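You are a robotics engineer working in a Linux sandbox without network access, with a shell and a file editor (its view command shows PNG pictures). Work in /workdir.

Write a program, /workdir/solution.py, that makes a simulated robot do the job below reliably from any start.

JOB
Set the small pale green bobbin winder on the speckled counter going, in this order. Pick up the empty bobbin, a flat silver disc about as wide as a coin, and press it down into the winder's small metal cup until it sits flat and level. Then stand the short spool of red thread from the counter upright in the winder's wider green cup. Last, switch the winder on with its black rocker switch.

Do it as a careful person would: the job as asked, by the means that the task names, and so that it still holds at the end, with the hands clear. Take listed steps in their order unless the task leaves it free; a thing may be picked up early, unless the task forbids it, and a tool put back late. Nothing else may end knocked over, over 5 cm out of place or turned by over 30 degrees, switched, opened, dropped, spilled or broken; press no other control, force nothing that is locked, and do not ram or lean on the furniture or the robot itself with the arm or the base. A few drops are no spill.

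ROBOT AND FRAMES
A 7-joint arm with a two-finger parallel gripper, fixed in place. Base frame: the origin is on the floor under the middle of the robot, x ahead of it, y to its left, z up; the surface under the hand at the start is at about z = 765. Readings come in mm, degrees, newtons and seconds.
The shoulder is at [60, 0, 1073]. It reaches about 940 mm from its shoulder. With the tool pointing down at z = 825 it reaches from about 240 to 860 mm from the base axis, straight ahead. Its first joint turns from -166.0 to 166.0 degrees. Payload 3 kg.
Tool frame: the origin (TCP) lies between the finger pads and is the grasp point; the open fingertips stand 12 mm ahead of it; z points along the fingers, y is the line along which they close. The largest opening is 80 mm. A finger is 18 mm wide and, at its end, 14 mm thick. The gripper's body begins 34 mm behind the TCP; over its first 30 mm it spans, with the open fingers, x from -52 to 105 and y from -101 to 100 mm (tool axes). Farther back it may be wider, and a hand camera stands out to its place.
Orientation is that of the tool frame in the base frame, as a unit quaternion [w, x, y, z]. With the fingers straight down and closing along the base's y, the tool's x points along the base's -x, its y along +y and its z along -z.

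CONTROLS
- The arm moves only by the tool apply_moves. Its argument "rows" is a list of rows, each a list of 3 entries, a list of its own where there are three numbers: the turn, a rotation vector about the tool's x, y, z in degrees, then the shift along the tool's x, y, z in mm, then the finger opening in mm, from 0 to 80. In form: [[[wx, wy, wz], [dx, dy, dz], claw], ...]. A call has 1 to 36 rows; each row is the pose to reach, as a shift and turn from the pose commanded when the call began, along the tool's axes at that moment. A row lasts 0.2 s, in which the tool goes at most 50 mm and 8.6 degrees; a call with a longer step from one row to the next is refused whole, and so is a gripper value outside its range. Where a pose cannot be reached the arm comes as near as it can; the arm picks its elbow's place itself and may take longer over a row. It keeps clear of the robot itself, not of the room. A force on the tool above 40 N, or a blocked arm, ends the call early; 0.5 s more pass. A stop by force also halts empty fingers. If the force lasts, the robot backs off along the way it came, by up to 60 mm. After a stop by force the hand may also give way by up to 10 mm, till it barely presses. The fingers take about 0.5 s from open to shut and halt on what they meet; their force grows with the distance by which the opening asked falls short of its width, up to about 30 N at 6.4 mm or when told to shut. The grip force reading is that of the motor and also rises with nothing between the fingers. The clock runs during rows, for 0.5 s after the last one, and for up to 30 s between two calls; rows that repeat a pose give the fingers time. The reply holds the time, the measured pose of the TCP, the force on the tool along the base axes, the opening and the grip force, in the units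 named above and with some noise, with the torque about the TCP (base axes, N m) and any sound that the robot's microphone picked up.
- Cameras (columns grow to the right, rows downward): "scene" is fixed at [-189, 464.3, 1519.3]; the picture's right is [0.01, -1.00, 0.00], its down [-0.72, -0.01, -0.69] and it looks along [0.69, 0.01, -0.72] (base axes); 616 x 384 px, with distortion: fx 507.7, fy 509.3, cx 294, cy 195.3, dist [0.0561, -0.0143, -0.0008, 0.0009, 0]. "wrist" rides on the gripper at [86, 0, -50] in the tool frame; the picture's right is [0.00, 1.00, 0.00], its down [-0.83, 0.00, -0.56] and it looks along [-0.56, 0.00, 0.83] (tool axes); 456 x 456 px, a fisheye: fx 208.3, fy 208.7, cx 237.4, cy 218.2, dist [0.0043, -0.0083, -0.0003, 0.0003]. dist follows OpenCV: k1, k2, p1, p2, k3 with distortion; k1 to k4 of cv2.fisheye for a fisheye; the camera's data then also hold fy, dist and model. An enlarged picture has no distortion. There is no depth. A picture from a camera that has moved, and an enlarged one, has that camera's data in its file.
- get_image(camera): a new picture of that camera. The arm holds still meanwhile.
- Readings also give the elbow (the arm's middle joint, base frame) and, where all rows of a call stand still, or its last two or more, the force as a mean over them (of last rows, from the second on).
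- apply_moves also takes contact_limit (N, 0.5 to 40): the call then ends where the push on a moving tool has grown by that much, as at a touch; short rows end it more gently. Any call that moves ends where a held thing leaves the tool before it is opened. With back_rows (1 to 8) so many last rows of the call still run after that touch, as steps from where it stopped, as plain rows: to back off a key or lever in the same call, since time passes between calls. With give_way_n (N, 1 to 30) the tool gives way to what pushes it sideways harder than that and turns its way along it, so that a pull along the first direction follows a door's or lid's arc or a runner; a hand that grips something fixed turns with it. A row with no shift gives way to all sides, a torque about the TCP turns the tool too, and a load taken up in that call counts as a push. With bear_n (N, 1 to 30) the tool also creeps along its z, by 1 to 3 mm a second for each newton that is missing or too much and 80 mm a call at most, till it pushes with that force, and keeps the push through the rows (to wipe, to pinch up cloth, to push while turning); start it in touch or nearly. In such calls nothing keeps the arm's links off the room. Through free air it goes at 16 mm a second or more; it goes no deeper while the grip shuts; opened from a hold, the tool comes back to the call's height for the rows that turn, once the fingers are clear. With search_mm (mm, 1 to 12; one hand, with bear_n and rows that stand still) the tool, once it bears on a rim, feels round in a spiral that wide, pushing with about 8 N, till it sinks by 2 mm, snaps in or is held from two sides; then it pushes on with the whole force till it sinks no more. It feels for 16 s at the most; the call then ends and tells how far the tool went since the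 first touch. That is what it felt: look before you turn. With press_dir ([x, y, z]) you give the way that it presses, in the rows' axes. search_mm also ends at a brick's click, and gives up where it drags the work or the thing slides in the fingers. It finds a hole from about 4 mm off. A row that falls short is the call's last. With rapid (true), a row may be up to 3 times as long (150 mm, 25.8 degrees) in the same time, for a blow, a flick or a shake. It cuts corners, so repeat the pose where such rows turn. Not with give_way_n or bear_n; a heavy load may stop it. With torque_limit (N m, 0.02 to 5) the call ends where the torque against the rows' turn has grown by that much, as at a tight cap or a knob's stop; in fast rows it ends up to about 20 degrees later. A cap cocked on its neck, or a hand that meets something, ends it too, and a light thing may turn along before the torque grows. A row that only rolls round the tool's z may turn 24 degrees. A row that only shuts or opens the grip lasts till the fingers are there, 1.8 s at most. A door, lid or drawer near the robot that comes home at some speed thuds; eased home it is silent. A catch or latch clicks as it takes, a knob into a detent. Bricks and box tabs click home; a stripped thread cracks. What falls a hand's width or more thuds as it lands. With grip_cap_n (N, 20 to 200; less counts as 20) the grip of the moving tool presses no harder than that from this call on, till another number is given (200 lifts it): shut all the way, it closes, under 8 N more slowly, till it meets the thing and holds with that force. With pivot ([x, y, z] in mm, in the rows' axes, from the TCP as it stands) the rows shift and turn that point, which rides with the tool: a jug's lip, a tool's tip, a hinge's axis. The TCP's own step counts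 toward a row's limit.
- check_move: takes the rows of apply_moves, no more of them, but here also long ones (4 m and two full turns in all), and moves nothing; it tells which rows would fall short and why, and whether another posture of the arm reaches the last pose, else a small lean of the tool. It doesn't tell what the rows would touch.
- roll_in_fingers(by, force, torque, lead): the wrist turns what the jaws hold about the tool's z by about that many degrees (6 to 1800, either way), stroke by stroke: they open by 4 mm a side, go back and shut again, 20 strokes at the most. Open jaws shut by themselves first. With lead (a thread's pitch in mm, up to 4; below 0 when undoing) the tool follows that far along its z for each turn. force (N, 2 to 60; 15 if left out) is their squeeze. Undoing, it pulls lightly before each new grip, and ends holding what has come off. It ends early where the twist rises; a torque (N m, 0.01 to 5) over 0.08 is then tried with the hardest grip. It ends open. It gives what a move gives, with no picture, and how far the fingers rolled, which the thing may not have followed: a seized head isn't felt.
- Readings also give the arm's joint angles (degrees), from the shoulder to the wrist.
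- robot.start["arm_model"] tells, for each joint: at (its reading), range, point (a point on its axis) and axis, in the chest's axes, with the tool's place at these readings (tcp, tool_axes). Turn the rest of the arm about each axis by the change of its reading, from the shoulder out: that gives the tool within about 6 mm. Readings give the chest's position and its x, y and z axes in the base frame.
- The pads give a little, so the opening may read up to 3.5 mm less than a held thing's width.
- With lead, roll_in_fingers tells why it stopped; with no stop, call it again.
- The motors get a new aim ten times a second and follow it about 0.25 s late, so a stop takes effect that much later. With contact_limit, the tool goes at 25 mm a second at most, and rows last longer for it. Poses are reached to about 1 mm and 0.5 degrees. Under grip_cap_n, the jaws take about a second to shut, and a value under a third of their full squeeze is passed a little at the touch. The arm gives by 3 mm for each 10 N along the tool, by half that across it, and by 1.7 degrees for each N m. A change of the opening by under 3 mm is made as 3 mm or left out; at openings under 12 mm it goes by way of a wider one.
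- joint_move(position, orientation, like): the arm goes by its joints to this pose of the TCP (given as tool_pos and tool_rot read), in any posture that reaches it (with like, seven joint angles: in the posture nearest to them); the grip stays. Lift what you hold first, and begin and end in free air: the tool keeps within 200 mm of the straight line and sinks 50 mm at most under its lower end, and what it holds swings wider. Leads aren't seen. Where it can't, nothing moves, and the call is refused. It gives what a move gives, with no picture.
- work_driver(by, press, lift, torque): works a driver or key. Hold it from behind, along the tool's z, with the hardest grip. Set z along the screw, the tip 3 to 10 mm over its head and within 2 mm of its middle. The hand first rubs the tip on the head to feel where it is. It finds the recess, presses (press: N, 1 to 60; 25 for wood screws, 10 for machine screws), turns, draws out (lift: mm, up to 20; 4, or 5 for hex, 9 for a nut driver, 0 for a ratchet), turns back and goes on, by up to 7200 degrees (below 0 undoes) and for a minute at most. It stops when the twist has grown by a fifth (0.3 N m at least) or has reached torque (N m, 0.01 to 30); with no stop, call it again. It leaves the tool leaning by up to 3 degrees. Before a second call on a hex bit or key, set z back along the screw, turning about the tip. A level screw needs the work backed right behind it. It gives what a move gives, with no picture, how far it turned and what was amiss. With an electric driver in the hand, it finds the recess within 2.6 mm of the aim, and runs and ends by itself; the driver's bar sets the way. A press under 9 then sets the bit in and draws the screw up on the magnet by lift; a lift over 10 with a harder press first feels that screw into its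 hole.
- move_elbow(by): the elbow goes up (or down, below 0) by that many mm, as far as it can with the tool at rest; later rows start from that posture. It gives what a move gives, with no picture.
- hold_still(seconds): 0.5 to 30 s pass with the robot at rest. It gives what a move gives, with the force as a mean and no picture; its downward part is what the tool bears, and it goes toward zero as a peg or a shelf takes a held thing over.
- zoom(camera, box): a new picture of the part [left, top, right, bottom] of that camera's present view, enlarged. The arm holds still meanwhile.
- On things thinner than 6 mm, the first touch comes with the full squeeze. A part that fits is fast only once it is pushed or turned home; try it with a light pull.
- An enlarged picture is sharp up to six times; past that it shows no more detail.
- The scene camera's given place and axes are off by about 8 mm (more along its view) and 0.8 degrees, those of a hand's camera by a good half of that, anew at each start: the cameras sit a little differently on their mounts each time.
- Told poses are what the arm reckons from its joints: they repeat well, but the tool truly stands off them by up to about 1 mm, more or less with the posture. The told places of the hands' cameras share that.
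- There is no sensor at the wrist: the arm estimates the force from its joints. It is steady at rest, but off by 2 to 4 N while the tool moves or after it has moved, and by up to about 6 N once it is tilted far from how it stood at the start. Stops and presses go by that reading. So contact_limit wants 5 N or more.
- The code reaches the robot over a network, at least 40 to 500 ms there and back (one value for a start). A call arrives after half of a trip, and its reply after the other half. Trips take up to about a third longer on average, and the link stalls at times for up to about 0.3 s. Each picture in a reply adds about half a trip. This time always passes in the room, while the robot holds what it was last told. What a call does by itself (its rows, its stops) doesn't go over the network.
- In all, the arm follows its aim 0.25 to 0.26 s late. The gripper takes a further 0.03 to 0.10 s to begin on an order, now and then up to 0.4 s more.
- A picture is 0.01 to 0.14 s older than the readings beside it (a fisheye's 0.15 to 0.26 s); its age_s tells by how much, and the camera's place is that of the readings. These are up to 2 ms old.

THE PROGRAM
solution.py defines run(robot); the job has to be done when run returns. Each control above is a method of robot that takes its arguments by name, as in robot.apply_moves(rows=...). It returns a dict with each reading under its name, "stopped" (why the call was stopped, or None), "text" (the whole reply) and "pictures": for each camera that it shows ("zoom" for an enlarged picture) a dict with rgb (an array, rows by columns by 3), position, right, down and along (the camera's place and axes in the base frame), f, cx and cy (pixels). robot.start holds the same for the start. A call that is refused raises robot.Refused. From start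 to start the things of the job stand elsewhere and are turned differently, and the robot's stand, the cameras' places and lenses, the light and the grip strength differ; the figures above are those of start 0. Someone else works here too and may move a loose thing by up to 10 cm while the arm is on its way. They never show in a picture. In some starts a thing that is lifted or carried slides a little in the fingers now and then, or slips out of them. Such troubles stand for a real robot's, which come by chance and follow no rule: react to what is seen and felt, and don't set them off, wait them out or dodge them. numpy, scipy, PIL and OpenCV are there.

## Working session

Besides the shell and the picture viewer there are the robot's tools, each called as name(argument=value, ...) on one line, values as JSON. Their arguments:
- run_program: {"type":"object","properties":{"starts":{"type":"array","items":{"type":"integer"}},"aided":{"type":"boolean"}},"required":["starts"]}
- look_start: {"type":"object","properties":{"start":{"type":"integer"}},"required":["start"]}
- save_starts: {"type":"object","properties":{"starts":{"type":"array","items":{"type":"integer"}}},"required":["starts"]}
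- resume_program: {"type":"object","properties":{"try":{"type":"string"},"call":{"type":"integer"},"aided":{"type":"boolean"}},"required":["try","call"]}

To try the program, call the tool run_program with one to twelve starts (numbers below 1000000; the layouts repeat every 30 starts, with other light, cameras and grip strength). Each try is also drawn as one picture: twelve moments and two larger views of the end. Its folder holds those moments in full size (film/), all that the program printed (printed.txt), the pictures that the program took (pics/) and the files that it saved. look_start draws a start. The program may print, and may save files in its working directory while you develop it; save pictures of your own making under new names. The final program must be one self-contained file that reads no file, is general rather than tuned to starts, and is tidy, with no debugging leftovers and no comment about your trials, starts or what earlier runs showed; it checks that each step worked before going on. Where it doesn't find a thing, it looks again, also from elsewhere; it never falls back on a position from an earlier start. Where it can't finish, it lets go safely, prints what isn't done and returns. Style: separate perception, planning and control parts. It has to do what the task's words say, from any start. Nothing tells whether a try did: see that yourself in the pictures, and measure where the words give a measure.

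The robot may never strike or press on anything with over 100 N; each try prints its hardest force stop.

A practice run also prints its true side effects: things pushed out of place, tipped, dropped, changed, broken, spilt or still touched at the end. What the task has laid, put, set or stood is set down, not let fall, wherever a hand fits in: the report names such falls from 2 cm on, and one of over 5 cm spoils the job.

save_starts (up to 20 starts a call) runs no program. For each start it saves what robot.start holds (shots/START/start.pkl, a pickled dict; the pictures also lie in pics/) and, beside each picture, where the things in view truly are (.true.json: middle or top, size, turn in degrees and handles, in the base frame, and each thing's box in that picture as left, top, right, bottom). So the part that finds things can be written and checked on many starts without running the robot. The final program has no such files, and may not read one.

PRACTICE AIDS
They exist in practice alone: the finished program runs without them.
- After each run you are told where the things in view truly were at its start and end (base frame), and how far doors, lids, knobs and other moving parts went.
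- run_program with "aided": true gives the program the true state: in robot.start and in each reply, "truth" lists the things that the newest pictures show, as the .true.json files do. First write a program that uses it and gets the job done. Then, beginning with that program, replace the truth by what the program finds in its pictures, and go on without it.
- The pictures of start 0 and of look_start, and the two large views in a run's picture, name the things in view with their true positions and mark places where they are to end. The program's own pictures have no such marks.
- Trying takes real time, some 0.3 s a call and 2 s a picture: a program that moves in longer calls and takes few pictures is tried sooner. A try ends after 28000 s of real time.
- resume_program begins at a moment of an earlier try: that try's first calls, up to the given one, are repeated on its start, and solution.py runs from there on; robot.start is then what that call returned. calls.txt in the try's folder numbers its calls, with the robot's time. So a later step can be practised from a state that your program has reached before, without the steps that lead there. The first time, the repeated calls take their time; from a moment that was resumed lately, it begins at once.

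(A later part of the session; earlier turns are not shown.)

```bash
cd /workdir && cat src/p2a_view.py src/p2b_find.py src/p2d_eyes.py
```

```text
# ======================================================================================================
# Perception: cameras
# ======================================================================================================

class View:
    """One picture with its camera's geometry.

    mount corrects the camera's given place: three shifts and three turns in its own axes. cast is its tint of grey.
    """

    def __init__(self, picture, mount=(0.0,) * 6, cast=(0.0, 0.0)):
        axes = Rotation.from_matrix(np.column_stack([picture[k] for k in ("right", "down", "along")])).as_matrix()
        self.rgb, self.cast = picture["rgb"], cast
        self.eye, self.axes = picture["position"] + axes @ mount[:3], axes @ turn(mount[3:])
        self.focal = np.array([picture["f"], picture.get("fy", picture["f"])])
        self.middle = np.array([picture["cx"], picture["cy"]])
        self.size = np.array(self.rgb.shape[1::-1])
        self.fisheye = picture.get("model") == "fisheye"
        self.lens = np.asarray(picture.get("dist", (0.0, 0.0)))[:4 if self.fisheye else 2]

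    def stretch(self, radius):
        return np.polyval([*self.lens[::-1], 1.0], radius ** 2)

    def project(self, points):
        local = (points - self.eye) @ self.axes
        off = np.hypot(local[..., 0], local[..., 1]) + 1e-9
        radius = np.arctan2(off, local[..., 2])
        if not self.fisheye:
            radius = np.tan(np.minimum(radius, 1.05))
        return local[..., :2] * (radius * self.stretch(radius) / off)[..., None] * self.focal + self.middle

    def rays(self, pixels):
        flat = (np.asarray(pixels, float) - self.middle) / self.focal
        radius = seen = np.linalg.norm(flat, axis=-1, keepdims=True) + 1e-9
        for _ in range(4):
            radius = seen / self.stretch(radius)
        angle = radius if self.fisheye else np.arctan(radius)
        return np.concatenate([flat * np.sin(angle) / seen, np.cos(angle)], axis=-1) @ self.axes.T

    def on_level(self, pixels, z):
        rays = self.rays(pixels)
        return self.eye + rays * ((z - self.eye[2]) / np.minimum(rays[..., 2:], -1e-3))

    def scale(self, point):
        """Pixels for each mm at that point."""
        return self.focal[0] / np.linalg.norm(point - self.eye)

    def shows(self, points, border=0.0):
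        pixels = self.project(points)
        inside = np.all((pixels >= border) & (pixels <= self.size - 1 - border), axis=-1)
        return inside & (np.linalg.norm(pixels - self.middle, axis=-1) < 222 - border) if self.fisheye else inside

    def sample(self, image, points):
        """The values of an image that matches this picture, where the points appear."""
        pixels = self.project(points).astype(np.float32)
        rows = pixels.reshape(-1, pixels.shape[-2], 2)
        values = np.concatenate([cv2.remap(image, rows[k:k + 30000], None, cv2.INTER_LINEAR)
                                 for k in range(0, len(rows), 30000)])
        return values.reshape(pixels.shape[:-1] + image.shape[2:])

    @cached_property
    def tint(self):
        """Red and blue against green on a log scale, with the camera's cast taken out."""
        logs = np.log(cv2.GaussianBlur(self.rgb.astype(np.float32), (0, 0), 0.7) + 4.0)
        return logs[..., ::2] - logs[..., 1:2] - np.float32(self.cast)

    def grey(self):
        """The tint of the picture's grey and white things."""
        brightest = self.rgb.max(axis=2)
        return np.median(self.tint[(brightest > 60) & (brightest < 245) & (abs(self.tint).max(axis=2) < 0.25)], axis=0)

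    def likeness(self, colour):
        """From 0 to 1, how much each pixel has the colour, given as (tint, tolerance of the hue)."""
        tint, tolerance = np.float32(colour[0]), colour[1]
        along, across = self.tint @ tint / (tint @ tint), self.tint @ (tint[::-1] * (1, -1)) / (tint @ tint)
        pure = np.clip(3.0 - 2.0 * abs(across) / (tolerance * np.maximum(along, 0.3)), 0, 1)
        return (np.clip((along - 0.3) / 0.3, 0, 1) * pure * (self.rgb.max(axis=2) > 22)).astype(np.float32)

    def blobs(self, colour, z):
        """Patches of the colour as (middle, area in mm2), as if they lay level at that height; the largest first."""
        count, _, stats, middles = cv2.connectedComponentsWithStats(np.uint8(self.likeness(colour) > 0.5))
        found = []
        for pixels, middle in zip(stats[1:, cv2.CC_STAT_AREA], middles[1:]):
            if pixels >= 4 and self.rays(middle)[2] < -0.25:
                point, right, down = self.on_level(middle + np.array([(0, 0), (1, 0), (0, 1)]), z)
                found.append((point, pixels * abs(np.cross(right - point, down - point)[2])))
        return sorted(found, key=lambda blob: -blob[1])


# ======================================================================================================
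# Perception: things
# ======================================================================================================

PALE_GREEN, RED, TEAL = ((-0.10, -0.22), 0.4), ((0.62, -0.05), 0.3), ((-0.55, 0.02), 0.15)
PINK, ORANGE = ((0.44, 0.14), 0.2), ((0.45, -0.42), 0.3)


def climb(score, start, steps):
    """The parameters near the start with the highest score, and that score."""
    start, steps = np.asarray(start, float), np.asarray(steps, float)
    result = minimize(lambda x: -score(start + x * steps), np.zeros(len(start)), method="Nelder-Mead",
                      options={"initial_simplex": np.eye(len(start) + 1, len(start), -1), "xatol": 0.02, "fatol": 1e-3})
    return start + result.x * steps, -float(result.fun)


def find_winder(view):
    """The winder's frame and a score (a good one is over 1.3), by its green outline, its rocker and its metal cup."""
    green = cv2.GaussianBlur(view.likeness(PALE_GREEN), (0, 0), 1.0)
    sides = np.linspace(-0.8, 0.8, 5)
    edge = np.vstack([lattice(sides, (-1, 1)), lattice((-1, 1), sides)])
    outlines = [np.column_stack([edge * (WINDER_HALF + grow), np.full(20, z)]) for grow in (-7, 5) for z in (12, 38)]
    marks = [lattice((-4, 4), np.linspace(-34, -16, 5), (52,)), circles(METAL_CUP.at(49), UP, [(0, 9)], 10)[0]]
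    model = np.vstack(outlines + marks)

    def score(places):
        cos, sin = np.cos(np.radians(places[:, 2:])), np.sin(np.radians(places[:, 2:]))
        x, y, z = model.T
        points = np.stack([places[:, :1] + cos * x - sin * y, places[:, 1:2] + sin * x + cos * y,
                           COUNTER_Z + z + 0 * cos], axis=-1)
        seen = view.sample(green, points).reshape(-1, 5, 20)
        inside, outside = seen[:, :2].min(axis=1).mean(axis=1), seen[:, 2:4].min(axis=1).mean(axis=1)
        return (inside - outside) * (2.0 - seen[:, 4].mean(axis=1))

    best = (None, 0.0)
    for middle, _ in [blob for blob in view.blobs(PALE_GREEN, COUNTER_Z + 32) if 3000 < blob[1] < 45000][:4]:
        places = lattice(middle[0] + around(28, 4), middle[1] + around(28, 4), heading(middle) - 90 + around(78, 6))
        place, value = climb(lambda place: score(place[None])[0], places[score(places).argmax()], (3, 3, 4))
        best = max(best, (Frame(place, place[2]), value), key=lambda found: found[1])
    return best


class Edges:
    """Scores how well circles in space lie on the sharp edges of a picture, whatever their contrast."""

    def __init__(self, view, blur=1.4):
        logs = np.log(view.rgb.astype(np.float32) + 12.0)
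        crisp = cv2.GaussianBlur(logs, (0, 0), blur) - cv2.GaussianBlur(logs, (0, 0), 2 * blur)
        gx, gy = cv2.Sobel(crisp, -1, 1, 0), cv2.Sobel(crisp, -1, 0, 1)
        xx, yy, xy = (gx * gx).sum(axis=2), (gy * gy).sum(axis=2), (gx * gy).sum(axis=2)
        floor = 4.0 * np.median((xx + yy)[view.rgb.max(axis=2) > 15]) + 1e-6
        self.view, self.field = view, np.dstack([yy - xx, -2 * xy]) / (xx + yy + floor)[..., None]

    def fit(self, centres, axes, rings, count=40):
        """For each centre and axis, the sum over the rings of the share that runs along an edge.

        The first ring is the rim of a solid disc: what it hides of lower rings doesn't count.
        """
        scores, eye, (top, radius) = [], self.view.eye, rings[0]
        lower = np.array([z < top for z, _ in rings])
        for k in range(0, len(centres), 4000):
            centre, axis = centres[k:k + 4000], axes if axes.ndim == 1 else axes[k:k + 4000]
            points = circles(centre, axis, rings, count)
            pixels = self.view.project(points).astype(np.float32)
            tx, ty = np.moveaxis(np.roll(pixels, 1, axis=2) - np.roll(pixels, -1, axis=2), -1, 0)
            field = cv2.remap(self.field, pixels.reshape(len(pixels), -1, 2), None, cv2.INTER_LINEAR)
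            field = field.reshape(pixels.shape)
            along = (field[..., 0] * (tx * tx - ty * ty) + field[..., 1] * 2 * tx * ty) / (tx * tx + ty * ty + 1e-9)
            disc, normal = (centre + top * axis - eye)[:, None, None], axis[..., None, None, :]
            rays = points[:, lower] - eye
            crossing = rays * (disc * normal).sum(axis=3, keepdims=True) / (rays * normal).sum(axis=3, keepdims=True)
            along[:, lower] *= np.linalg.norm(crossing - disc, axis=3) > radius + 0.5
            scores.append(along.mean(axis=2).sum(axis=1))
        return np.concatenate(scores)


def find_level(view, rings, near, reach):
    """The place at the height of near, within reach of it, where level rings fit best, and its score."""
    step = max(1.5 / view.scale(near), reach / 40)
    places = near + lattice(around(reach, step), around(reach, step), (0,))
    rough = places[Edges(view, max(1.4, 0.9 * step * view.scale(near))).fit(places, UP, rings).argmax()]
    edges = Edges(view)
    places = rough + lattice(around(step, step / 4), around(step, step / 4), (0,))
    rough = places[edges.fit(places, UP, rings).argmax()]
    place, score = climb(lambda xy: edges.fit(at_height(xy, near[2])[None], UP, rings, 80)[0], rough[:2], (0.3, 0.3))
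    return at_height(place, near[2]), score


def patch_shift(patch, window):
    """How far from the middle of a square window the patch lies in it, to a part of a pixel; or None."""
    likeness = cv2.matchTemplate(window, patch, cv2.TM_CCOEFF_NORMED)
    peak, reach = np.array(np.unravel_index(likeness.argmax(), likeness.shape)), len(likeness) // 2
    if not (likeness.max() > 0.8 and 0 < peak.min() and peak.max() < 2 * reach):
        return None
    top = likeness[peak[0] - 1:peak[0] + 2, peak[1] - 1:peak[1] + 2]
    twist = (top[2, 2] + top[0, 0] - top[0, 2] - top[2, 0]) / 4
    bend = [[top[0, 1] + top[2, 1] - 2 * top[1, 1], twist], [twist, top[1, 0] + top[1, 2] - 2 * top[1, 1]]]
    return peak - reach - np.linalg.solve(bend, [(top[2, 1] - top[0, 1]) / 2, (top[1, 2] - top[1, 0]) / 2])


def calibrate(pictures, bench):
    """The correction of the hand camera's mount that makes the counter's speckles agree between the pictures."""
    xs, ys, half = np.arange(-170.0, 190.0), np.arange(-410.0, 150.0), 16
    grid = bench.to_base(lattice(xs, ys, (0,))).reshape(len(xs), len(ys), 3)
    beside_winder = (abs(xs)[:, None] > 80) | (abs(ys) > 70)

    def speckles(view):
        logs = np.log(view.sample(view.rgb, grid).mean(axis=2, dtype=np.float32) + 5.0)
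        usable = view.shows(grid, 15) & (view.project(grid)[..., 1] < view.middle[1] + 47) & beside_winder
        usable &= unit(view.eye - grid)[..., 2] > 0.6
        return (cv2.GaussianBlur(logs, (0, 0), 1.2) - cv2.GaussianBlur(logs, (0, 0), 5),
                cv2.erode(np.uint8(usable), np.ones((2 * half + 3,) * 2), borderValue=0))

    def matches(views, reach):
        maps, wide, found = [speckles(view) for view in views], half + reach, []
        spots = lattice(range(wide, len(xs) - wide, 22), range(wide, len(ys) - wide, 22)).astype(int)
        for a, b in itertools.combinations(range(len(views)), 2):
            for i, j in spots[(maps[a][1] & maps[b][1])[tuple(spots.T)] > 0]:
                shift = patch_shift(maps[a][0][i - half:i + half + 1, j - half:j + half + 1],
                                    maps[b][0][i - wide:i + wide + 1, j - wide:j + wide + 1])
                if shift is not None:
                    found.append((a, *views[a].project(grid[i, j]),
                                  b, *views[b].project(grid[i, j] + bench.axes[:, :2] @ shift)))
        return np.reshape(found, (-1, 2, 3))

    def mismatch(mount, pairs):
        points = np.zeros(pairs.shape)
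        for k, picture in enumerate(pictures):
            mine = pairs[..., 0] == k
            points[mine] = View(picture, mount).on_level(pairs[mine, 1:], COUNTER_Z)
        return np.r_[(points[:, 0, :2] - points[:, 1, :2]).ravel(), 0.01 * mount]

    mount = np.zeros(6)
    for reach in (22, 3):
        pairs = matches([View(picture, mount) for picture in pictures], reach)
        result = least_squares(mismatch, mount, loss="soft_l1", f_scale=0.3, args=(pairs,))
        mount = result.x
    return mount if len(pairs) >= 30 and np.median(abs(result.fun)) < 0.6 else None


class Eyes:
    """Takes pictures and finds the things in them."""

    def __init__(self, robot, arm):
        self.robot, self.arm, self.mount, self.hints = robot, arm, np.zeros(6), []
        self.first, self.first_tool = robot.start["pictures"], arm.measured
        self.casts = {camera: View(picture).grey() for camera, picture in self.first.items()}

    def view(self, picture, camera="wrist"):
        return View(picture, self.mount if camera == "wrist" else np.zeros(6), self.casts[camera])

    def picture(self, camera="wrist"):
        return self.robot.get_image(camera=camera)["pictures"][camera]

    def look(self, camera="wrist"):
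        return self.view(self.picture(camera), camera)

    def lens(self, camera):
        """The camera's geometry as it stands now."""
        picture = dict(self.first[camera])
        if camera == "wrist":
            (p0, axes0), (p, axes) = self.first_tool, self.arm.measured
            picture.update({key: axes @ axes0.T @ picture[key] for key in ("right", "down", "along")})
            picture["position"] = p + axes @ axes0.T @ (picture["position"] - p0)
        return self.view(picture, camera)

    def close_up(self, point, radius, camera="wrist"):
        """An enlarged view of the space within that radius of the point, or None if the camera doesn't see it."""
        lens = self.lens(camera)
        if not lens.shows(point, 6):
            return None
        half = np.clip(radius * lens.scale(point), lens.size[1] / 14, lens.size[1] / 3) * lens.size / lens.size[1]
        middle = np.clip(lens.project(point), half, lens.size - half)
        box = [int(round(x)) for x in (*(middle - half), *(middle + half))]
        return self.view(self.robot.zoom(camera=camera, box=box)["pictures"]["zoom"], camera)

    def rough_winder(self, camera):
        """The winder's frame to a few cm, or None."""
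        winder, score = find_winder(self.look(camera))
        view = self.close_up(winder.to_base((0, 0, 30)), 125, camera) if score > 0.5 else None
        if view is not None:
            winder, score = max((winder, score), find_winder(view), key=lambda found: found[1])
        return winder if score > 1.0 else None

    def exact_winder(self):
        """The winder's frame from its two cups, or None."""
        rough, score = find_winder(self.look())
        view = self.close_up(rough.to_base((0, 0, 50)), 78) if score > 0.9 else None
        if view is None:
            return None
        metal, green = (find_cup(view, rough, cup, 10) for cup in (METAL_CUP, GREEN_CUP))
        span = METAL_CUP.at(0) - GREEN_CUP.at(0)
        if metal is None or green is None or abs(apart(metal, green) - np.linalg.norm(span)) > 2.0:
            return None
        yaw = heading(metal - green) - heading(span)
        return Frame((metal + green - turn(UP * yaw) @ (METAL_CUP.at(0) + GREEN_CUP.at(0))) / 2, yaw)

    def cup(self, winder, cup):
        view = self.close_up(winder.to_base(cup.at(cup.rim)), 34)
        return view and find_cup(view, winder, cup, 6)

    def standing_spools(self, view, world):
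        """The spools that a wide view shows standing on the counter."""
        for kind, colour in ((SPOOL, RED), (TEAL_SPOOL, TEAL)):
            fits = [Thread(view, place, colour).standing() for place in self.spool_candidates(view, world, colour)]
            centre, axis, overlap = max(fits, key=lambda fit: fit[2], default=(None, None, 0.0))
            if overlap > 0.55:
                yield Thing(kind, centre, axis)

    @staticmethod
    def spool_candidates(view, world, colour=RED):
        places = []
        for place, area in view.blobs(colour, COUNTER_Z + 25):
            if 40 < area < 3500 and world.in_work_area(place) and all(apart(place, other) > 45 for other in places):
                places.append(place)
        return places[:4]

    def inspect(self, kind, near, world, reach=9):
        """A close look for the thing at a place."""
        view = self.close_up(near, 48 if kind is SPOOL else 23 + reach)
        if view is None:
            return None
        if kind is BOBBIN:
            bobbin = resting_bobbin(view, at_height(near, world.support(near)), reach)
            return bobbin if bobbin and world.sight_gap(bobbin.centre, view.eye) > -4 else None
        top = world.winder.to_base(kind.cup.at(kind.cup.floor + kind.height))
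        former_axis = world.things[kind].axis if kind in world.things else UP
        spool = (apart(near, top) < 25 and spool_in_cup(view, top)) or resting_spool(view, near, former_axis)
        if spool and apart(spool.centre, near) > 15:
            view = self.close_up(spool.centre, 48)
            spool = view and resting_spool(view, spool.centre, former_axis)
        return spool

    def tiles(self, world, middle, reach):
        """Enlarged views that cover that reach round a place, each with the centres that a bobbin could have in it.

        The metal cup is left out: from the side, the light on its empty floor looks like a bobbin.
        """
        count = int(np.ceil(reach / max(0.32 * (self.lens("wrist").eye[2] - COUNTER_Z), 65.0)))
        ticks, half = (np.arange(count) * 2 + 1 - count) * reach / count, reach / count + 4
        for offset in lattice(ticks, ticks, (0,)):
            centres = middle + (offset + lattice(around(half, 1.1), around(half, 1.1), (0,))) @ world.winder.axes.T
            centres[:, 2] = world.support(centres) + BOBBIN.height / 2
            centres = centres[world.in_work_area(centres) & ~world.at_cup(METAL_CUP, centres)]
            view = self.close_up(centres.mean(axis=0), half + 22) if len(centres) > 500 else None
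            shown = centres[view.shows(centres, 5 * view.scale(centres[0]))] if view else []
            if len(shown):
                yield view, shown

    def scan(self, kind, world, middle, reach):
        """Looks for the thing within reach of a place. Notes what might be a tumbled bobbin, for a nearer look."""
        if kind is SPOOL:
            places = [place for place in self.spool_candidates(self.look(), world)
                      if apart(place, middle) < reach * 1.5]
        else:
            spots = []
            for view, centres in self.tiles(world, middle, reach):
                spots += [spot for spot in round_spots(view, centres) if world.sight_gap(spot[1], view.eye) > -4]
                self.hints += [spot for spot in sharp_spots(view, centres[::3])
                               if world.sight_gap(spot[1], view.eye) > 5 and world.in_work_area(spot[1], 35)]
            places = [place for _, place in sorted(spots, key=lambda spot: -spot[0])[:4]]
        return next(filter(None, (self.inspect(kind, place, world) for place in places)), None)

    def take_hints(self):
        """The places that scans have noted; first those on which most views agree."""
        hints, self.hints = self.hints, []
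        scores = np.array([sum(score for score, other in hints if apart(place, other) < 12) for _, place in hints])
        return [place for _, place in peaks(np.array([place for _, place in hints]), scores, 0.3)]

    def load(self, expected):
        """The load as it now sits in the fingers, in the tool's frame, or None."""
        pose = self.arm.measured_pose
        thing = expected.carried_by(pose)
        view = self.close_up(thing.centre, expected.kind.height / 2 + 22)
        thing = view and held_thing(view, pose, thing)
        return thing and thing.seen_from(pose)

    def bobbin_is_level(self, winder):
        """Whether the bobbin between the opened fingers lies flat in its cup, rather than with one edge on the rim."""
        floor = winder.to_base(METAL_CUP.at(METAL_CUP.floor))
        view = self.close_up(floor + UP * BOBBIN.height / 2, 24)
        bobbin = view and bobbin_in_cup(view, floor)
        return bobbin is not None and bobbin.tilt < 6.8

    def lamp(self, winder):
        view = self.close_up(winder.to_base(LAMP), 40)
        return view is not None and lamp_is_lit(view, winder)
```

run_program(starts=[151,152,153,154,155,156,157,158,159,160])

```text
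start 151: the program ran to its end; ended at 92 s after 85 calls; force stops 0; side effects: none; picture: runs/040_start151/film.png
truly, at the start (base frame, mm): empty bobbin middle [265.0, 321.0, 771.0], turned 142.0 degrees; bobbin winder bobbin seat top [518.0, 634.0, 811.0], turned -45.0 degrees; thread spool middle [371.0, 601.0, 786.0], turned -36.0 degrees; bobbin winder spool holder top [470.0, 689.0, 808.0], turned -45.0 degrees; bobbin winder power switch middle [471.0, 640.0, 813.0], turned to -7.0 degrees (shut -7.0, open 7.0); sewing machine stitch dial middle [202.0, 704.0, 915.0], turned to 0.0 degrees (shut 0.0, open 70.0)
truly, at the end (base frame, mm): empty bobbin middle [518.0, 635.0, 817.0], turned -147.0 degrees; bobbin winder bobbin seat top [518.0, 634.0, 811.0], turned -24.0 degrees; thread spool middle [470.0, 689.0, 829.0], turned -34.0 degrees; bobbin winder spool holder top [470.0, 689.0, 808.0], turned -45.0 degrees; bobbin winder power switch middle [470.0, 640.0, 813.0], turned to 7.0 degrees (shut -7.0, open 7.0); thread spool middle [361.0, 431.0, 786.0], turned 45.0 degrees; sewing machine handwheel middle [307.0, 697.0, 985.0], turned to 0.0 degrees (shut 0.0, open 360.0); sewing machine power switch middle [301.0, 704.0, 805.0], turned to -7.0 degrees (shut -7.0, open 7.0); bobbin winder spindle cup middle [518.0, 634.0, 811.0], turned to 2901.0 degrees (shut 0.0, open 360.0); bobbin winder middle [488.0, 658.0, 794.0], turned -45.0 degrees; laminator reverse button middle [598.0, 463.0, 858.0], slid to -0.0 (shut 0.0, open 3.0); thread spool middle [226.0, 792.0, 1071.0], turned 45.0 degrees; card in a laminating pouch middle [566.0, 240.0, 795.0], turned -45.0 degrees; sewing machine middle [165.0, 857.0, 915.0],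 turned -45.0 degrees; laminator middle [686.0, 360.0, 810.0], turned -45.0 degrees; bobbin winder cord middle [637.0, 761.0, 796.0]
truly, parts that move: bobbin winder power switch turns from -7 (shut) to 7 (open) degrees: -7 at the start, -7 to 7 on the way, 7 at the end; sewing machine stitch dial turns from 0 (shut) to 70 (open) degrees: 0 at the start, 0 to 0 on the way, 0 at the end; sewing machine handwheel turns from 0 (shut) to 360 (open) degrees: 0 at the start, 0 to 0 on the way, 0 at the end; laminator reverse button slides from 0 (shut) to 3 (open) mm: -0 at the start, -0 to -0 on the way, -0 at the end; bobbin winder spindle cup turns from 0 (shut) to 360 (open) degrees: 0 at the start, 0 to 2901 on the way, 2901 at the end; sewing machine power switch turns from -7 (shut) to 7 (open) degrees: -7 at the start, -7 to -7 on the way, -7 at the end
Done: the bobbin and the spool are in their cups and the winder runs.

start 152: the program ran to its end; ended at 112 s after 88 calls; force stops 0; side effects: none; picture: runs/040_start152/film.png
truly, at the start (base frame, mm): empty bobbin middle [309.0, 322.0, 771.0], turned 125.0 degrees; bobbin winder bobbin seat top [518.0, 634.0, 811.0], turned -45.0 degrees; thread spool middle [477.0, 519.0, 786.0], turned -142.0 degrees; bobbin winder spool holder top [470.0, 689.0, 808.0], turned -45.0 degrees; bobbin winder power switch middle [471.0, 640.0, 813.0], turned to -7.0 degrees (shut -7.0, open 7.0); thread spool middle [361.0, 431.0, 786.0], turned 45.0 degrees; card in a laminating pouch middle [566.0, 240.0, 795.0], turned -45.0 degrees; laminator reverse button middle [598.0, 463.0, 858.0], slid to -0.0 (shut 0.0, open 3.0); laminator middle [686.0, 360.0, 810.0], turned -45.0 degrees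; sewing machine handwheel middle [307.0, 697.0, 985.0], turned to 0.0 degrees (shut 0.0, open 360.0)
truly, at the end (base frame, mm): empty bobbin middle [518.0, 634.0, 817.0], turned 110.0 degrees; bobbin winder bobbin seat top [518.0, 634.0, 811.0], turned -79.0 degrees; thread spool middle [471.0, 689.0, 829.0], turned -92.0 degrees; bobbin winder spool holder top [470.0, 689.0, 808.0], turned -45.0 degrees; bobbin winder power switch middle [470.0, 640.0, 813.0], turned to 7.0 degrees (shut -7.0, open 7.0); thread spool middle [361.0, 431.0, 786.0], turned 45.0 degrees; sewing machine handwheel middle [307.0, 697.0, 985.0], turned to 0.0 degrees (shut 0.0, open 360.0); sewing machine power switch middle [301.0, 704.0, 805.0], turned to -7.0 degrees (shut -7.0, open 7.0); bobbin winder spindle cup middle [518.0, 634.0, 811.0], turned to 3565.9 degrees (shut 0.0, open 360.0); bobbin winder middle [488.0, 658.0, 794.0], turned -45.0 degrees; sewing machine stitch dial middle [202.0, 704.0, 915.0], turned to 0.0 degrees (shut 0.0, open 70.0); laminator reverse button middle [598.0, 463.0, 858.0], slid to -0.0 (shut 0.0, open 3.0); thread spool middle [226.0, 792.0, 1071.0], turned 45.0 degrees; card in a laminating pouch middle [566.0, 240.0, 795.0], turned -45.0 degrees; sewing machine middle [165.0, 857.0, 915.0], turned -45.0 degrees; laminator middle [686.0, 360.0, 810.0], turned -45.0 degrees
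truly, parts that move: bobbin winder power switch turns from -7 (shut) to 7 (open) degrees: -7 at the start, -7 to 7 on the way, 7 at the end; laminator reverse button slides from 0 (shut) to 3 (open) mm: -0 at the start, -0 to -0 on the way, -0 at the end; sewing machine handwheel turns from 0 (shut) to 360 (open) degrees: 0 at the start, 0 to 0 on the way, 0 at the end; sewing machine stitch dial turns from 0 (shut) to 70 (open) degrees: 0 at the start, 0 to 0 on the way, 0 at the end; sewing machine power switch turns from -7 (shut) to 7 (open) degrees: -7 at the start, -7 to -7 on the way, -7 at the end; bobbin winder spindle cup turns from 0 (shut) to 360 (open) degrees: 0 at the start, -0.2 to 3565.9 on the way, 3565.9 at the end
Done: the bobbin and the spool are in their cups and the winder runs.

start 153: the program ran to its end; ended at 100 s after 76 calls; force stops 0; side effects: none; picture: runs/040_start153/film.png
truly, at the start (base frame, mm): empty bobbin middle [306.0, 334.0, 771.0], turned -29.0 degrees; bobbin winder bobbin seat top [715.0, 182.0, 811.0], turned -90.0 degrees; thread spool middle [372.0, 378.0, 786.0], turned 99.0 degrees; bobbin winder spool holder top [720.0, 255.0, 808.0], turned -90.0 degrees; bobbin winder power switch middle [685.0, 220.0, 813.0], turned to -7.0 degrees (shut -7.0, open 7.0); sewing machine handwheel middle [610.0, 376.0, 985.0], turned to 0.0 degrees (shut 0.0, open 360.0); thread spool middle [620.0, 500.0, 1071.0], turned 0.0 degrees; sewing machine stitch dial middle [540.0, 455.0, 915.0], turned to 0.0 degrees (shut 0.0, open 70.0); thread spool middle [460.0, 150.0, 786.0], turned 0.0 degrees
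truly, at the end (base frame, mm): empty bobbin middle [715.0, 183.0, 817.0], turned -35.0 degrees; bobbin winder bobbin seat top [715.0, 182.0, 811.0], turned -116.0 degrees; thread spool middle [720.0, 256.0, 829.0], turned 147.0 degrees; bobbin winder spool holder top [720.0, 255.0, 808.0], turned -90.0 degrees; bobbin winder power switch middle [685.0, 220.0, 813.0], turned to 7.0 degrees (shut -7.0, open 7.0); thread spool middle [460.0, 150.0, 786.0], turned 0.0 degrees; sewing machine handwheel middle [610.0, 376.0, 985.0], turned to 0.0 degrees (shut 0.0, open 360.0); sewing machine power switch middle [610.0, 385.0, 805.0], turned to -7.0 degrees (shut -7.0, open 7.0); bobbin winder spindle cup middle [715.0, 182.0, 811.0], turned to 3574.1 degrees (shut 0.0, open 360.0); bobbin winder middle [710.0, 220.0, 794.0], turned -90.0 degrees; laminator reverse button middle [650.0, 5.0, 858.0], slid to -0.0 (shut 0.0, open 3.0); thread spool middle [620.0, 500.0, 1071.0], turned 0.0 degrees; card in a laminating pouch middle [470.0, -130.0, 795.0], turned -90.0 degrees; sewing machine middle [623.0, 590.0, 915.0], turned -90.0 degrees; laminator middle [640.0, -130.0, 810.0], turned -90.0 degrees; bobbin winder cord middle [888.0, 188.0, 796.0]
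truly, parts that move: bobbin winder power switch turns from -7 (shut) to 7 (open) degrees: -7 at the start, -7 to 7 on the way, 7 at the end; sewing machine handwheel turns from 0 (shut) to 360 (open) degrees: 0 at the start, 0 to 0 on the way, 0 at the end; sewing machine stitch dial turns from 0 (shut) to 70 (open) degrees: 0 at the start, 0 to 0 on the way, 0 at the end; laminator reverse button slides from 0 (shut) to 3 (open) mm: -0 at the start, -0 to -0 on the way, -0 at the end; bobbin winder spindle cup turns from 0 (shut) to 360 (open) degrees: 0 at the start, 0 to 3574.1 on the way, 3574.1 at the end; sewing machine power switch turns from -7 (shut) to 7 (open) degrees: -7 at the start, -7 to -7 on the way, -7 at the end; sewing machine bobbin door turns from 0 (shut) to 92 (open) degrees: 0 at the start, 0 to 0 on the way, 0 at the end
Done: the bobbin and the spool are in their cups and the winder runs.

start 154: the program ran to its end; ended at 151 s after 81 calls; force stops 0; side effects: none; picture: runs/040_start154/film.png
truly, at the start (base frame, mm): empty bobbin middle [688.0, 200.0, 771.0], turned -112.0 degrees; bobbin winder bobbin seat top [765.0, 82.0, 811.0], turned -90.0 degrees; thread spool middle [386.0, -74.0, 786.0], turned -89.0 degrees; bobbin winder spool holder top [770.0, 155.0, 808.0], turned -90.0 degrees; bobbin winder power switch middle [735.0, 120.0, 813.0], turned to -7.0 degrees (shut -7.0, open 7.0); sewing machine handwheel middle [660.0, 276.0, 985.0], turned to 0.0 degrees (shut 0.0, open 360.0); thread spool middle [670.0, 400.0, 1071.0], turned 0.0 degrees; sewing machine stitch dial middle [590.0, 355.0, 915.0], turned to 0.0 degrees (shut 0.0, open 70.0); sewing machine middle [673.0, 490.0, 915.0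], turned -90.0 degrees; sewing machine power switch middle [660.0, 285.0, 805.0], turned to -7.0 degrees (shut -7.0, open 7.0); thread spool middle [510.0, 50.0, 786.0], turned 0.0 degrees
truly, at the end (base frame, mm): empty bobbin middle [765.0, 83.0, 817.0], turned -145.0 degrees; bobbin winder bobbin seat top [765.0, 82.0, 811.0], turned 150.0 degrees; thread spool middle [770.0, 155.0, 829.0], turned -41.0 degrees; bobbin winder spool holder top [770.0, 155.0, 808.0], turned -90.0 degrees; bobbin winder power switch middle [735.0, 120.0, 813.0], turned to 7.0 degrees (shut -7.0, open 7.0); thread spool middle [510.0, 50.0, 786.0], turned 0.0 degrees; sewing machine handwheel middle [660.0, 276.0, 985.0], turned to 0.0 degrees (shut 0.0, open 360.0); sewing machine power switch middle [660.0, 285.0, 805.0], turned to -7.0 degrees (shut -7.0, open 7.0); bobbin winder spindle cup middle [765.0, 82.0, 811.0], turned to 4200.0 degrees (shut 0.0, open 360.0); bobbin winder middle [760.0, 120.0, 794.0], turned -90.0 degrees; laminator reverse button middle [700.0, -95.0, 858.0], slid to -0.0 (shut 0.0, open 3.0); thread spool middle [670.0, 400.0, 1071.0], turned 0.0 degrees; card in a laminating pouch middle [520.0, -230.0, 795.0], turned -90.0 degrees; sewing machine middle [673.0, 490.0, 915.0], turned -90.0 degrees; laminator middle [690.0, -230.0, 810.0], turned -90.0 degrees; bobbin winder cord middle [938.0, 88.0, 796.0]
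truly, parts that move: bobbin winder power switch turns from -7 (shut) to 7 (open) degrees: -7 at the start, -7 to 7 on the way, 7 at the end; sewing machine handwheel turns from 0 (shut) to 360 (open) degrees: 0 at the start, 0 to 0 on the way, 0 at the end; sewing machine stitch dial turns from 0 (shut) to 70 (open) degrees: 0 at the start, 0 to 0 on the way, 0 at the end; sewing machine power switch turns from -7 (shut) to 7 (open) degrees: -7 at the start, -7 to -7 on the way, -7 at the end; laminator reverse button slides from 0 (shut) to 3 (open) mm: -0 at the start, -0 to -0 on the way, -0 at the end; bobbin winder spindle cup turns from 0 (shut) to 360 (open) degrees: 0 at the start, 0 to 4200 on the way, 4200 at the end; bobbins drawer slides from 0 (shut) to 379 (open) mm: 0 at the start, 0 to 0 on the way, 0 at the end; laminator power switch turns from -7 (shut) to 7 (open) degrees: -7 at the start, -7 to -7 on the way, -7 at the end
Done: the bobbin and the spool are in their cups and the winder runs.

start 155: the program ran to its end; ended at 110 s after 83 calls; force stops 0; side effects: none; picture: runs/040_start155/film.png
truly, at the start (base frame, mm): empty bobbin middle [132.0, 574.0, 771.0], turned 61.0 degrees; bobbin winder bobbin seat top [377.0, 634.0, 811.0], turned -45.0 degrees; thread spool middle [110.0, 386.0, 786.0], turned 120.0 degrees; bobbin winder spool holder top [329.0, 689.0, 808.0], turned -45.0 degrees; bobbin winder power switch middle [329.0, 640.0, 813.0], turned to -7.0 degrees (shut -7.0, open 7.0); sewing machine handwheel middle [165.0, 698.0, 985.0], turned to 0.0 degrees (shut 0.0, open 360.0); sewing machine stitch dial middle [60.0, 704.0, 915.0], turned to 0.0 degrees (shut 0.0, open 70.0); thread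 spool middle [85.0, 792.0, 1071.0], turned 45.0 degrees; thread spool middle [219.0, 431.0, 786.0], turned 45.0 degrees
truly, at the end (base frame, mm): empty bobbin middle [378.0, 635.0, 817.0], turned -13.0 degrees; bobbin winder bobbin seat top [377.0, 634.0, 811.0], turned -7.0 degrees; thread spool middle [329.0, 690.0, 829.0], turned -137.0 degrees; bobbin winder spool holder top [329.0, 689.0, 808.0], turned -45.0 degrees; bobbin winder power switch middle [329.0, 640.0, 813.0], turned to 7.0 degrees (shut -7.0, open 7.0); thread spool middle [219.0, 431.0, 786.0], turned 45.0 degrees; sewing machine handwheel middle [165.0, 698.0, 985.0], turned to 0.0 degrees (shut 0.0, open 360.0); sewing machine power switch middle [159.0, 704.0, 805.0], turned to -7.0 degrees (shut -7.0, open 7.0); bobbin winder spindle cup middle [377.0, 634.0, 811.0], turned to 3278.4 degrees (shut 0.0, open 360.0); bobbin winder middle [346.0, 658.0, 794.0], turned -45.0 degrees; sewing machine stitch dial middle [60.0, 704.0, 915.0], turned to 0.0 degrees (shut 0.0, open 70.0); laminator reverse button middle [456.0, 463.0, 858.0], slid to -0.0 (shut 0.0, open 3.0); thread spool middle [85.0, 792.0, 1071.0], turned 45.0 degrees; card in a laminating pouch middle [424.0, 240.0, 795.0], turned -45.0 degrees; sewing machine middle [23.0, 857.0, 915.0], turned -45.0 degrees; laminator middle [544.0, 361.0, 810.0], turned -45.0 degrees
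truly, parts that move: bobbin winder power switch turns from -7 (shut) to 7 (open) degrees: -7 at the start, -7 to 7 on the way, 7 at the end; sewing machine handwheel turns from 0 (shut) to 360 (open) degrees: 0 at the start, 0 to 0 on the way, 0 at the end; sewing machine stitch dial turns from 0 (shut) to 70 (open) degrees: 0 at the start, 0 to 0 on the way, 0 at the end; laminator reverse button slides from 0 (shut) to 3 (open) mm: -0 at the start, -0 to -0 on the way, -0 at the end; sewing machine power switch turns from -7 (shut) to 7 (open) degrees: -7 at the start, -7 to -7 on the way, -7 at the end; bobbin winder spindle cup turns from 0 (shut) to 360 (open) degrees: 0 at the start, 0 to 3278.4 on the way, 3278.4 at the end; thread drawer slides from 0 (shut) to 379 (open) mm: 0 at the start, 0 to 0 on the way, 0 at the end
Done: the bobbin and the spool are in their cups and the winder runs.

start 156: the program ran to its end; ended at 100 s after 88 calls; force stops 0; side effects: none; picture: runs/040_start156/film.png
truly, at the start (base frame, mm): empty bobbin middle [248.0, 421.0, 771.0], turned -169.0 degrees; bobbin winder bobbin seat top [518.0, 634.0, 811.0], turned -45.0 degrees; thread spool middle [342.0, 238.0, 786.0], turned -41.0 degrees; bobbin winder spool holder top [470.0, 689.0, 808.0], turned -45.0 degrees; bobbin winder power switch middle [471.0, 640.0, 813.0], turned to -7.0 degrees (shut -7.0, open 7.0); sewing machine handwheel middle [307.0, 697.0, 985.0], turned to 0.0 degrees (shut 0.0, open 360.0); sewing machine stitch dial middle [202.0, 704.0, 915.0], turned to 0.0 degrees (shut 0.0, open 70.0); thread spool middle [226.0, 792.0, 1071.0], turned 45.0 degrees; thread spool middle [361.0, 431.0, 786.0], turned 45.0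 degrees; sewing machine power switch middle [301.0, 704.0, 805.0], turned to -7.0 degrees (shut -7.0, open 7.0)
truly, at the end (base frame, mm): empty bobbin middle [519.0, 634.0, 817.0], turned 156.0 degrees; bobbin winder bobbin seat top [518.0, 634.0, 811.0], turned -136.0 degrees; thread spool middle [471.0, 690.0, 829.0], turned 47.0 degrees; bobbin winder spool holder top [470.0, 689.0, 808.0], turned -45.0 degrees; bobbin winder power switch middle [470.0, 640.0, 813.0], turned to 7.0 degrees (shut -7.0, open 7.0); thread spool middle [361.0, 431.0, 786.0], turned 45.0 degrees; sewing machine handwheel middle [307.0, 697.0, 985.0], turned to 0.0 degrees (shut 0.0, open 360.0); sewing machine power switch middle [301.0, 704.0, 805.0], turned to -7.0 degrees (shut -7.0, open 7.0); bobbin winder spindle cup middle [518.0, 634.0, 811.0], turned to 3148.8 degrees (shut 0.0, open 360.0); bobbin winder middle [488.0, 658.0, 794.0], turned -45.0 degrees; sewing machine stitch dial middle [202.0, 704.0, 915.0], turned to 0.0 degrees (shut 0.0, open 70.0); laminator reverse button middle [598.0, 463.0, 858.0], slid to -0.0 (shut 0.0, open 3.0); thread spool middle [226.0, 792.0, 1071.0], turned 45.0 degrees; card in a laminating pouch middle [566.0, 240.0, 795.0], turned -45.0 degrees; sewing machine middle [165.0, 857.0, 915.0], turned -45.0 degrees; laminator middle [686.0, 360.0, 810.0], turned -45.0 degrees
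truly, parts that move: bobbin winder power switch turns from -7 (shut) to 7 (open) degrees: -7 at the start, -7 to 7 on the way, 7 at the end; sewing machine handwheel turns from 0 (shut) to 360 (open) degrees: 0 at the start, 0 to 0 on the way, 0 at the end; sewing machine stitch dial turns from 0 (shut) to 70 (open) degrees: 0 at the start, 0 to 0 on the way, 0 at the end; sewing machine power switch turns from -7 (shut) to 7 (open) degrees: -7 at the start, -7 to -7 on the way, -7 at the end; laminator reverse button slides from 0 (shut) to 3 (open) mm: -0 at the start, -0 to -0 on the way, -0 at the end; bobbin winder spindle cup turns from 0 (shut) to 360 (open) degrees: 0 at the start, -0.1 to 3148.8 on the way, 3148.8 at the end
Done: the bobbin and the spool are in their cups and the winder runs.

start 157: the program ran to its end; ended at 102 s after 78 calls; force stops 0; side effects: none; picture: runs/040_start157/film.png
truly, at the start (base frame, mm): empty bobbin middle [380.0, 325.0, 771.0], turned -4.0 degrees; bobbin winder bobbin seat top [765.0, 132.0, 811.0], turned -90.0 degrees; thread spool middle [381.0, -9.0, 786.0], turned -31.0 degrees; bobbin winder spool holder top [770.0, 205.0, 808.0], turned -90.0 degrees; bobbin winder power switch middle [735.0, 170.0, 813.0], turned to -7.0 degrees (shut -7.0, open 7.0); sewing machine handwheel middle [660.0, 326.0, 985.0], turned to 0.0 degrees (shut 0.0, open 360.0); sewing machine stitch dial middle [590.0, 405.0, 915.0], turned to 0.0 degrees (shut 0.0, open 70.0); thread spool middle [670.0, 450.0, 1071.0], turned 0.0 degrees
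truly, at the end (base frame, mm): empty bobbin middle [764.0, 131.0, 817.0], turned 125.0 degrees; bobbin winder bobbin seat top [765.0, 132.0, 811.0], turned 10.0 degrees; thread spool middle [770.0, 205.0, 829.0], turned 108.0 degrees; bobbin winder spool holder top [770.0, 205.0, 808.0], turned -90.0 degrees; bobbin winder power switch middle [735.0, 170.0, 813.0], turned to 7.0 degrees (shut -7.0, open 7.0); thread spool middle [510.0, 100.0, 786.0], turned 0.0 degrees; sewing machine handwheel middle [660.0, 326.0, 985.0], turned to 0.0 degrees (shut 0.0, open 360.0); sewing machine power switch middle [660.0, 335.0, 805.0], turned to -7.0 degrees (shut -7.0, open 7.0); bobbin winder spindle cup middle [765.0, 132.0, 811.0], turned to 3339.5 degrees (shut 0.0, open 360.0); bobbin winder middle [760.0, 170.0, 794.0], turned -90.0 degrees; sewing machine stitch dial middle [590.0, 405.0, 915.0], turned to 0.0 degrees (shut 0.0, open 70.0); laminator reverse button middle [700.0, -45.0, 858.0], slid to -0.0 (shut 0.0, open 3.0); thread spool middle [670.0, 450.0, 1071.0], turned 0.0 degrees; card in a laminating pouch middle [520.0, -180.0, 795.0], turned -90.0 degrees; sewing machine middle [673.0, 540.0, 915.0], turned -90.0 degrees; laminator middle [690.0, -180.0, 810.0], turned -90.0 degrees
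truly, parts that move: bobbin winder power switch turns from -7 (shut) to 7 (open) degrees: -7 at the start, -7 to 7 on the way, 7 at the end; sewing machine handwheel turns from 0 (shut) to 360 (open) degrees: 0 at the start, 0 to 0 on the way, 0 at the end; sewing machine stitch dial turns from 0 (shut) to 70 (open) degrees: 0 at the start, 0 to 0 on the way, 0 at the end; laminator reverse button slides from 0 (shut) to 3 (open) mm: -0 at the start, -0 to -0 on the way, -0 at the end; bobbin winder spindle cup turns from 0 (shut) to 360 (open) degrees: 0 at the start, -2.3 to 3339.5 on the way, 3339.5 at the end; sewing machine power switch turns from -7 (shut) to 7 (open) degrees: -7 at the start, -7 to -7 on the way, -7 at the end; thread drawer slides from 0 (shut) to 379 (open) mm: 0 at the start, 0 to 0 on the way, 0 at the end; bobbins drawer slides from 0 (shut) to 379 (open) mm: 0 at the start, 0 to 0 on the way, 0 at the end
Done: the bobbin and the spool are in their cups and the winder runs.

start 158: the program ran to its end; ended at 101 s after 79 calls; force stops 0; side effects: none; picture: runs/040_start158/film.png
truly, at the start (base frame, mm): empty bobbin middle [340.0, 238.0, 771.0], turned -162.0 degrees; bobbin winder bobbin seat top [518.0, 634.0, 811.0], turned -45.0 degrees; thread spool middle [397.0, 610.0, 786.0], turned 136.0 degrees; bobbin winder spool holder top [470.0, 689.0, 808.0], turned -45.0 degrees; bobbin winder power switch middle [471.0, 640.0, 813.0], turned to -7.0 degrees (shut -7.0, open 7.0); sewing machine stitch dial middle [202.0, 704.0, 915.0], turned to 0.0 degrees (shut 0.0, open 70.0); sewing machine handwheel middle [307.0, 697.0, 985.0], turned to 0.0 degrees (shut 0.0, open 360.0); thread spool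 middle [226.0, 792.0, 1071.0], turned 45.0 degrees; thread spool middle [361.0, 431.0, 786.0], turned 45.0 degrees; sewing machine power switch middle [301.0, 704.0, 805.0], turned to -7.0 degrees (shut -7.0, open 7.0); leather bookmark middle [-35.0, 700.0, 766.0], turned -45.0 degrees
truly, at the end (base frame, mm): empty bobbin middle [518.0, 633.0, 817.0], turned 74.0 degrees; bobbin winder bobbin seat top [518.0, 634.0, 811.0], turned 146.0 degrees; thread spool middle [470.0, 689.0, 829.0], turned 128.0 degrees; bobbin winder spool holder top [470.0, 689.0, 808.0], turned -45.0 degrees; bobbin winder power switch middle [470.0, 640.0, 813.0], turned to 7.0 degrees (shut -7.0, open 7.0); thread spool middle [361.0, 431.0, 786.0], turned 45.0 degrees; sewing machine handwheel middle [307.0, 697.0, 985.0], turned to 0.0 degrees (shut 0.0, open 360.0); sewing machine power switch middle [301.0, 704.0, 805.0], turned to -7.0 degrees (shut -7.0, open 7.0); bobbin winder spindle cup middle [518.0, 634.0, 811.0], turned to 3430.6 degrees (shut 0.0, open 360.0); bobbin winder middle [488.0, 658.0, 794.0], turned -45.0 degrees; sewing machine stitch dial middle [202.0, 704.0, 915.0], turned to 0.0 degrees (shut 0.0, open 70.0); laminator reverse button middle [598.0, 463.0, 858.0], slid to -0.0 (shut 0.0, open 3.0); thread spool middle [226.0, 792.0, 1071.0], turned 45.0 degrees; card in a laminating pouch middle [566.0, 240.0, 795.0], turned -45.0 degrees; sewing machine middle [165.0, 857.0, 915.0], turned -45.0 degrees; laminator middle [686.0, 360.0, 810.0], turned -45.0 degrees
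truly, parts that move: bobbin winder power switch turns from -7 (shut) to 7 (open) degrees: -7 at the start, -7 to 7 on the way, 7 at the end; sewing machine stitch dial turns from 0 (shut) to 70 (open) degrees: 0 at the start, 0 to 0 on the way, 0 at the end; sewing machine handwheel turns from 0 (shut) to 360 (open) degrees: 0 at the start, 0 to 0 on the way, 0 at the end; sewing machine power switch turns from -7 (shut) to 7 (open) degrees: -7 at the start, -7 to -7 on the way, -7 at the end; laminator reverse button slides from 0 (shut) to 3 (open) mm: -0 at the start, -0 to -0 on the way, -0 at the end; bobbin winder spindle cup turns from 0 (shut) to 360 (open) degrees: 0 at the start, 0 to 3430.6 on the way, 3430.6 at the end
Done: the bobbin and the spool are in their cups and the winder runs.

start 159: the program ran to its end; ended at 108 s after 87 calls; force stops 0; side effects: none; picture: runs/040_start159/film.png
truly, at the start (base frame, mm): empty bobbin middle [348.0, 523.0, 771.0], turned 2.0 degrees; bobbin winder bobbin seat top [412.0, 599.0, 811.0], turned -45.0 degrees; thread spool middle [132.0, 546.0, 786.0], turned 90.0 degrees; bobbin winder spool holder top [364.0, 654.0, 808.0], turned -45.0 degrees; bobbin winder power switch middle [364.0, 605.0, 813.0], turned to -7.0 degrees (shut -7.0, open 7.0); sewing machine stitch dial middle [96.0, 668.0, 915.0], turned to 0.0 degrees (shut 0.0, open 70.0); thread spool middle [120.0, 757.0, 1071.0], turned 45.0 degrees; sewing machine handwheel middle [201.0, 662.0, 985.0], turned to 0.0 degrees (shut 0.0, open 360.0)
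truly, at the end (base frame, mm): empty bobbin middle [414.0, 598.0, 817.0], turned -71.0 degrees; bobbin winder bobbin seat top [412.0, 599.0, 811.0], turned -143.0 degrees; thread spool middle [365.0, 654.0, 829.0], turned -5.0 degrees; bobbin winder spool holder top [364.0, 654.0, 808.0], turned -45.0 degrees; bobbin winder power switch middle [364.0, 604.0, 813.0], turned to 7.0 degrees (shut -7.0, open 7.0); thread spool middle [255.0, 396.0, 786.0], turned 45.0 degrees; sewing machine handwheel middle [201.0, 662.0, 985.0], turned to 0.0 degrees (shut 0.0, open 360.0); sewing machine power switch middle [195.0, 668.0, 805.0], turned to -7.0 degrees (shut -7.0, open 7.0); bobbin winder spindle cup middle [412.0, 599.0, 811.0], turned to 3141.6 degrees (shut 0.0, open 360.0); bobbin winder middle [382.0, 622.0, 794.0], turned -45.0 degrees; sewing machine stitch dial middle [96.0, 668.0, 915.0], turned to 0.0 degrees (shut 0.0, open 70.0); laminator reverse button middle [492.0, 428.0, 858.0], slid to -0.0 (shut 0.0, open 3.0); thread spool middle [120.0, 757.0, 1071.0], turned 45.0 degrees; card in a laminating pouch middle [460.0, 205.0, 795.0], turned -45.0 degrees; sewing machine middle [59.0, 822.0, 915.0], turned -45.0 degrees; laminator middle [580.0, 325.0, 810.0], turned -45.0 degrees
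truly, parts that move: bobbin winder power switch turns from -7 (shut) to 7 (open) degrees: -7 at the start, -7 to 7 on the way, 7 at the end; sewing machine stitch dial turns from 0 (shut) to 70 (open) degrees: 0 at the start, 0 to 0 on the way, 0 at the end; sewing machine handwheel turns from 0 (shut) to 360 (open) degrees: 0 at the start, 0 to 0 on the way, 0 at the end; sewing machine power switch turns from -7 (shut) to 7 (open) degrees: -7 at the start, -7 to -7 on the way, -7 at the end; bobbin winder spindle cup turns from 0 (shut) to 360 (open) degrees: 0 at the start, -7.3 to 3141.6 on the way, 3141.6 at the end; laminator reverse button slides from 0 (shut) to 3 (open) mm: -0 at the start, -0 to -0 on the way, -0 at the end; sewing machine bobbin door turns from 0 (shut) to 92 (open) degrees: 0 at the start, 0 to 0 on the way, 0 at the end
Done: the bobbin and the spool are in their cups and the winder runs.

start 160: the program ran to its end; ended at 120 s after 77 calls; force stops 0; side effects: none; picture: runs/040_start160/film.png
truly, at the start (base frame, mm): empty bobbin middle [28.0, 541.0, 771.0], turned 87.0 degrees; bobbin winder bobbin seat top [483.0, 670.0, 811.0], turned -45.0 degrees; thread spool middle [370.0, 254.0, 786.0], turned -105.0 degrees; bobbin winder spool holder top [435.0, 725.0, 808.0], turned -45.0 degrees; bobbin winder power switch middle [435.0, 675.0, 813.0], turned to -7.0 degrees (shut -7.0, open 7.0); card in a laminating pouch middle [530.0, 276.0, 795.0], turned -45.0 degrees
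truly, at the end (base frame, mm): empty bobbin middle [483.0, 669.0, 817.0], turned -21.0 degrees; bobbin winder bobbin seat top [483.0, 670.0, 811.0], turned 180.0 degrees; thread spool middle [435.0, 724.0, 829.0], turned -88.0 degrees; bobbin winder spool holder top [435.0, 725.0, 808.0], turned -45.0 degrees; bobbin winder power switch middle [435.0, 675.0, 813.0], turned to 7.0 degrees (shut -7.0, open 7.0); thread spool middle [325.0, 467.0, 786.0], turned 45.0 degrees; sewing machine handwheel middle [271.0, 733.0, 985.0], turned to 0.0 degrees (shut 0.0, open 360.0); sewing machine power switch middle [265.0, 739.0, 805.0], turned to -7.0 degrees (shut -7.0, open 7.0); bobbin winder spindle cup middle [483.0, 670.0, 811.0], turned to 3825.0 degrees (shut 0.0, open 360.0); bobbin winder middle [453.0, 693.0, 794.0], turned -45.0 degrees; sewing machine stitch dial middle [166.0, 739.0, 915.0], turned to 0.0 degrees (shut 0.0, open 70.0); laminator reverse button middle [562.0, 499.0, 858.0], slid to -0.0 (shut 0.0, open 3.0); thread spool middle [191.0, 827.0, 1071.0], turned 45.0 degrees; card in a laminating pouch middle [530.0, 276.0, 795.0], turned -45.0 degrees; sewing machine middle [129.0, 893.0, 915.0], turned -45.0 degrees; laminator middle [651.0, 396.0, 810.0], turned -45.0 degrees
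truly, parts that move: bobbin winder power switch turns from -7 (shut) to 7 (open) degrees: -7 at the start, -7 to 7 on the way, 7 at the end; sewing machine handwheel turns from 0 (shut) to 360 (open) degrees: 0 at the start, 0 to 0 on the way, 0 at the end; sewing machine stitch dial turns from 0 (shut) to 70 (open) degrees: 0 at the start, 0 to 0 on the way, 0 at the end; sewing machine power switch turns from -7 (shut) to 7 (open) degrees: -7 at the start, -7 to -7 on the way, -7 at the end; laminator reverse button slides from 0 (shut) to 3 (open) mm: -0 at the start, -0 to -0 on the way, -0 at the end; bobbin winder spindle cup turns from 0 (shut) to 360 (open) degrees: 0 at the start, 0 to 3825 on the way, 3825 at the end; thread drawer slides from 0 (shut) to 379 (open) mm: 0 at the start, 0 to 0 on the way, 0 at the end; bobbins drawer slides from 0 (shut) to 379 (open) mm: 0 at the start, 0 to 0 on the way, 0 at the end
Done: the bobbin and the spool are in their cups and the winder runs.
```

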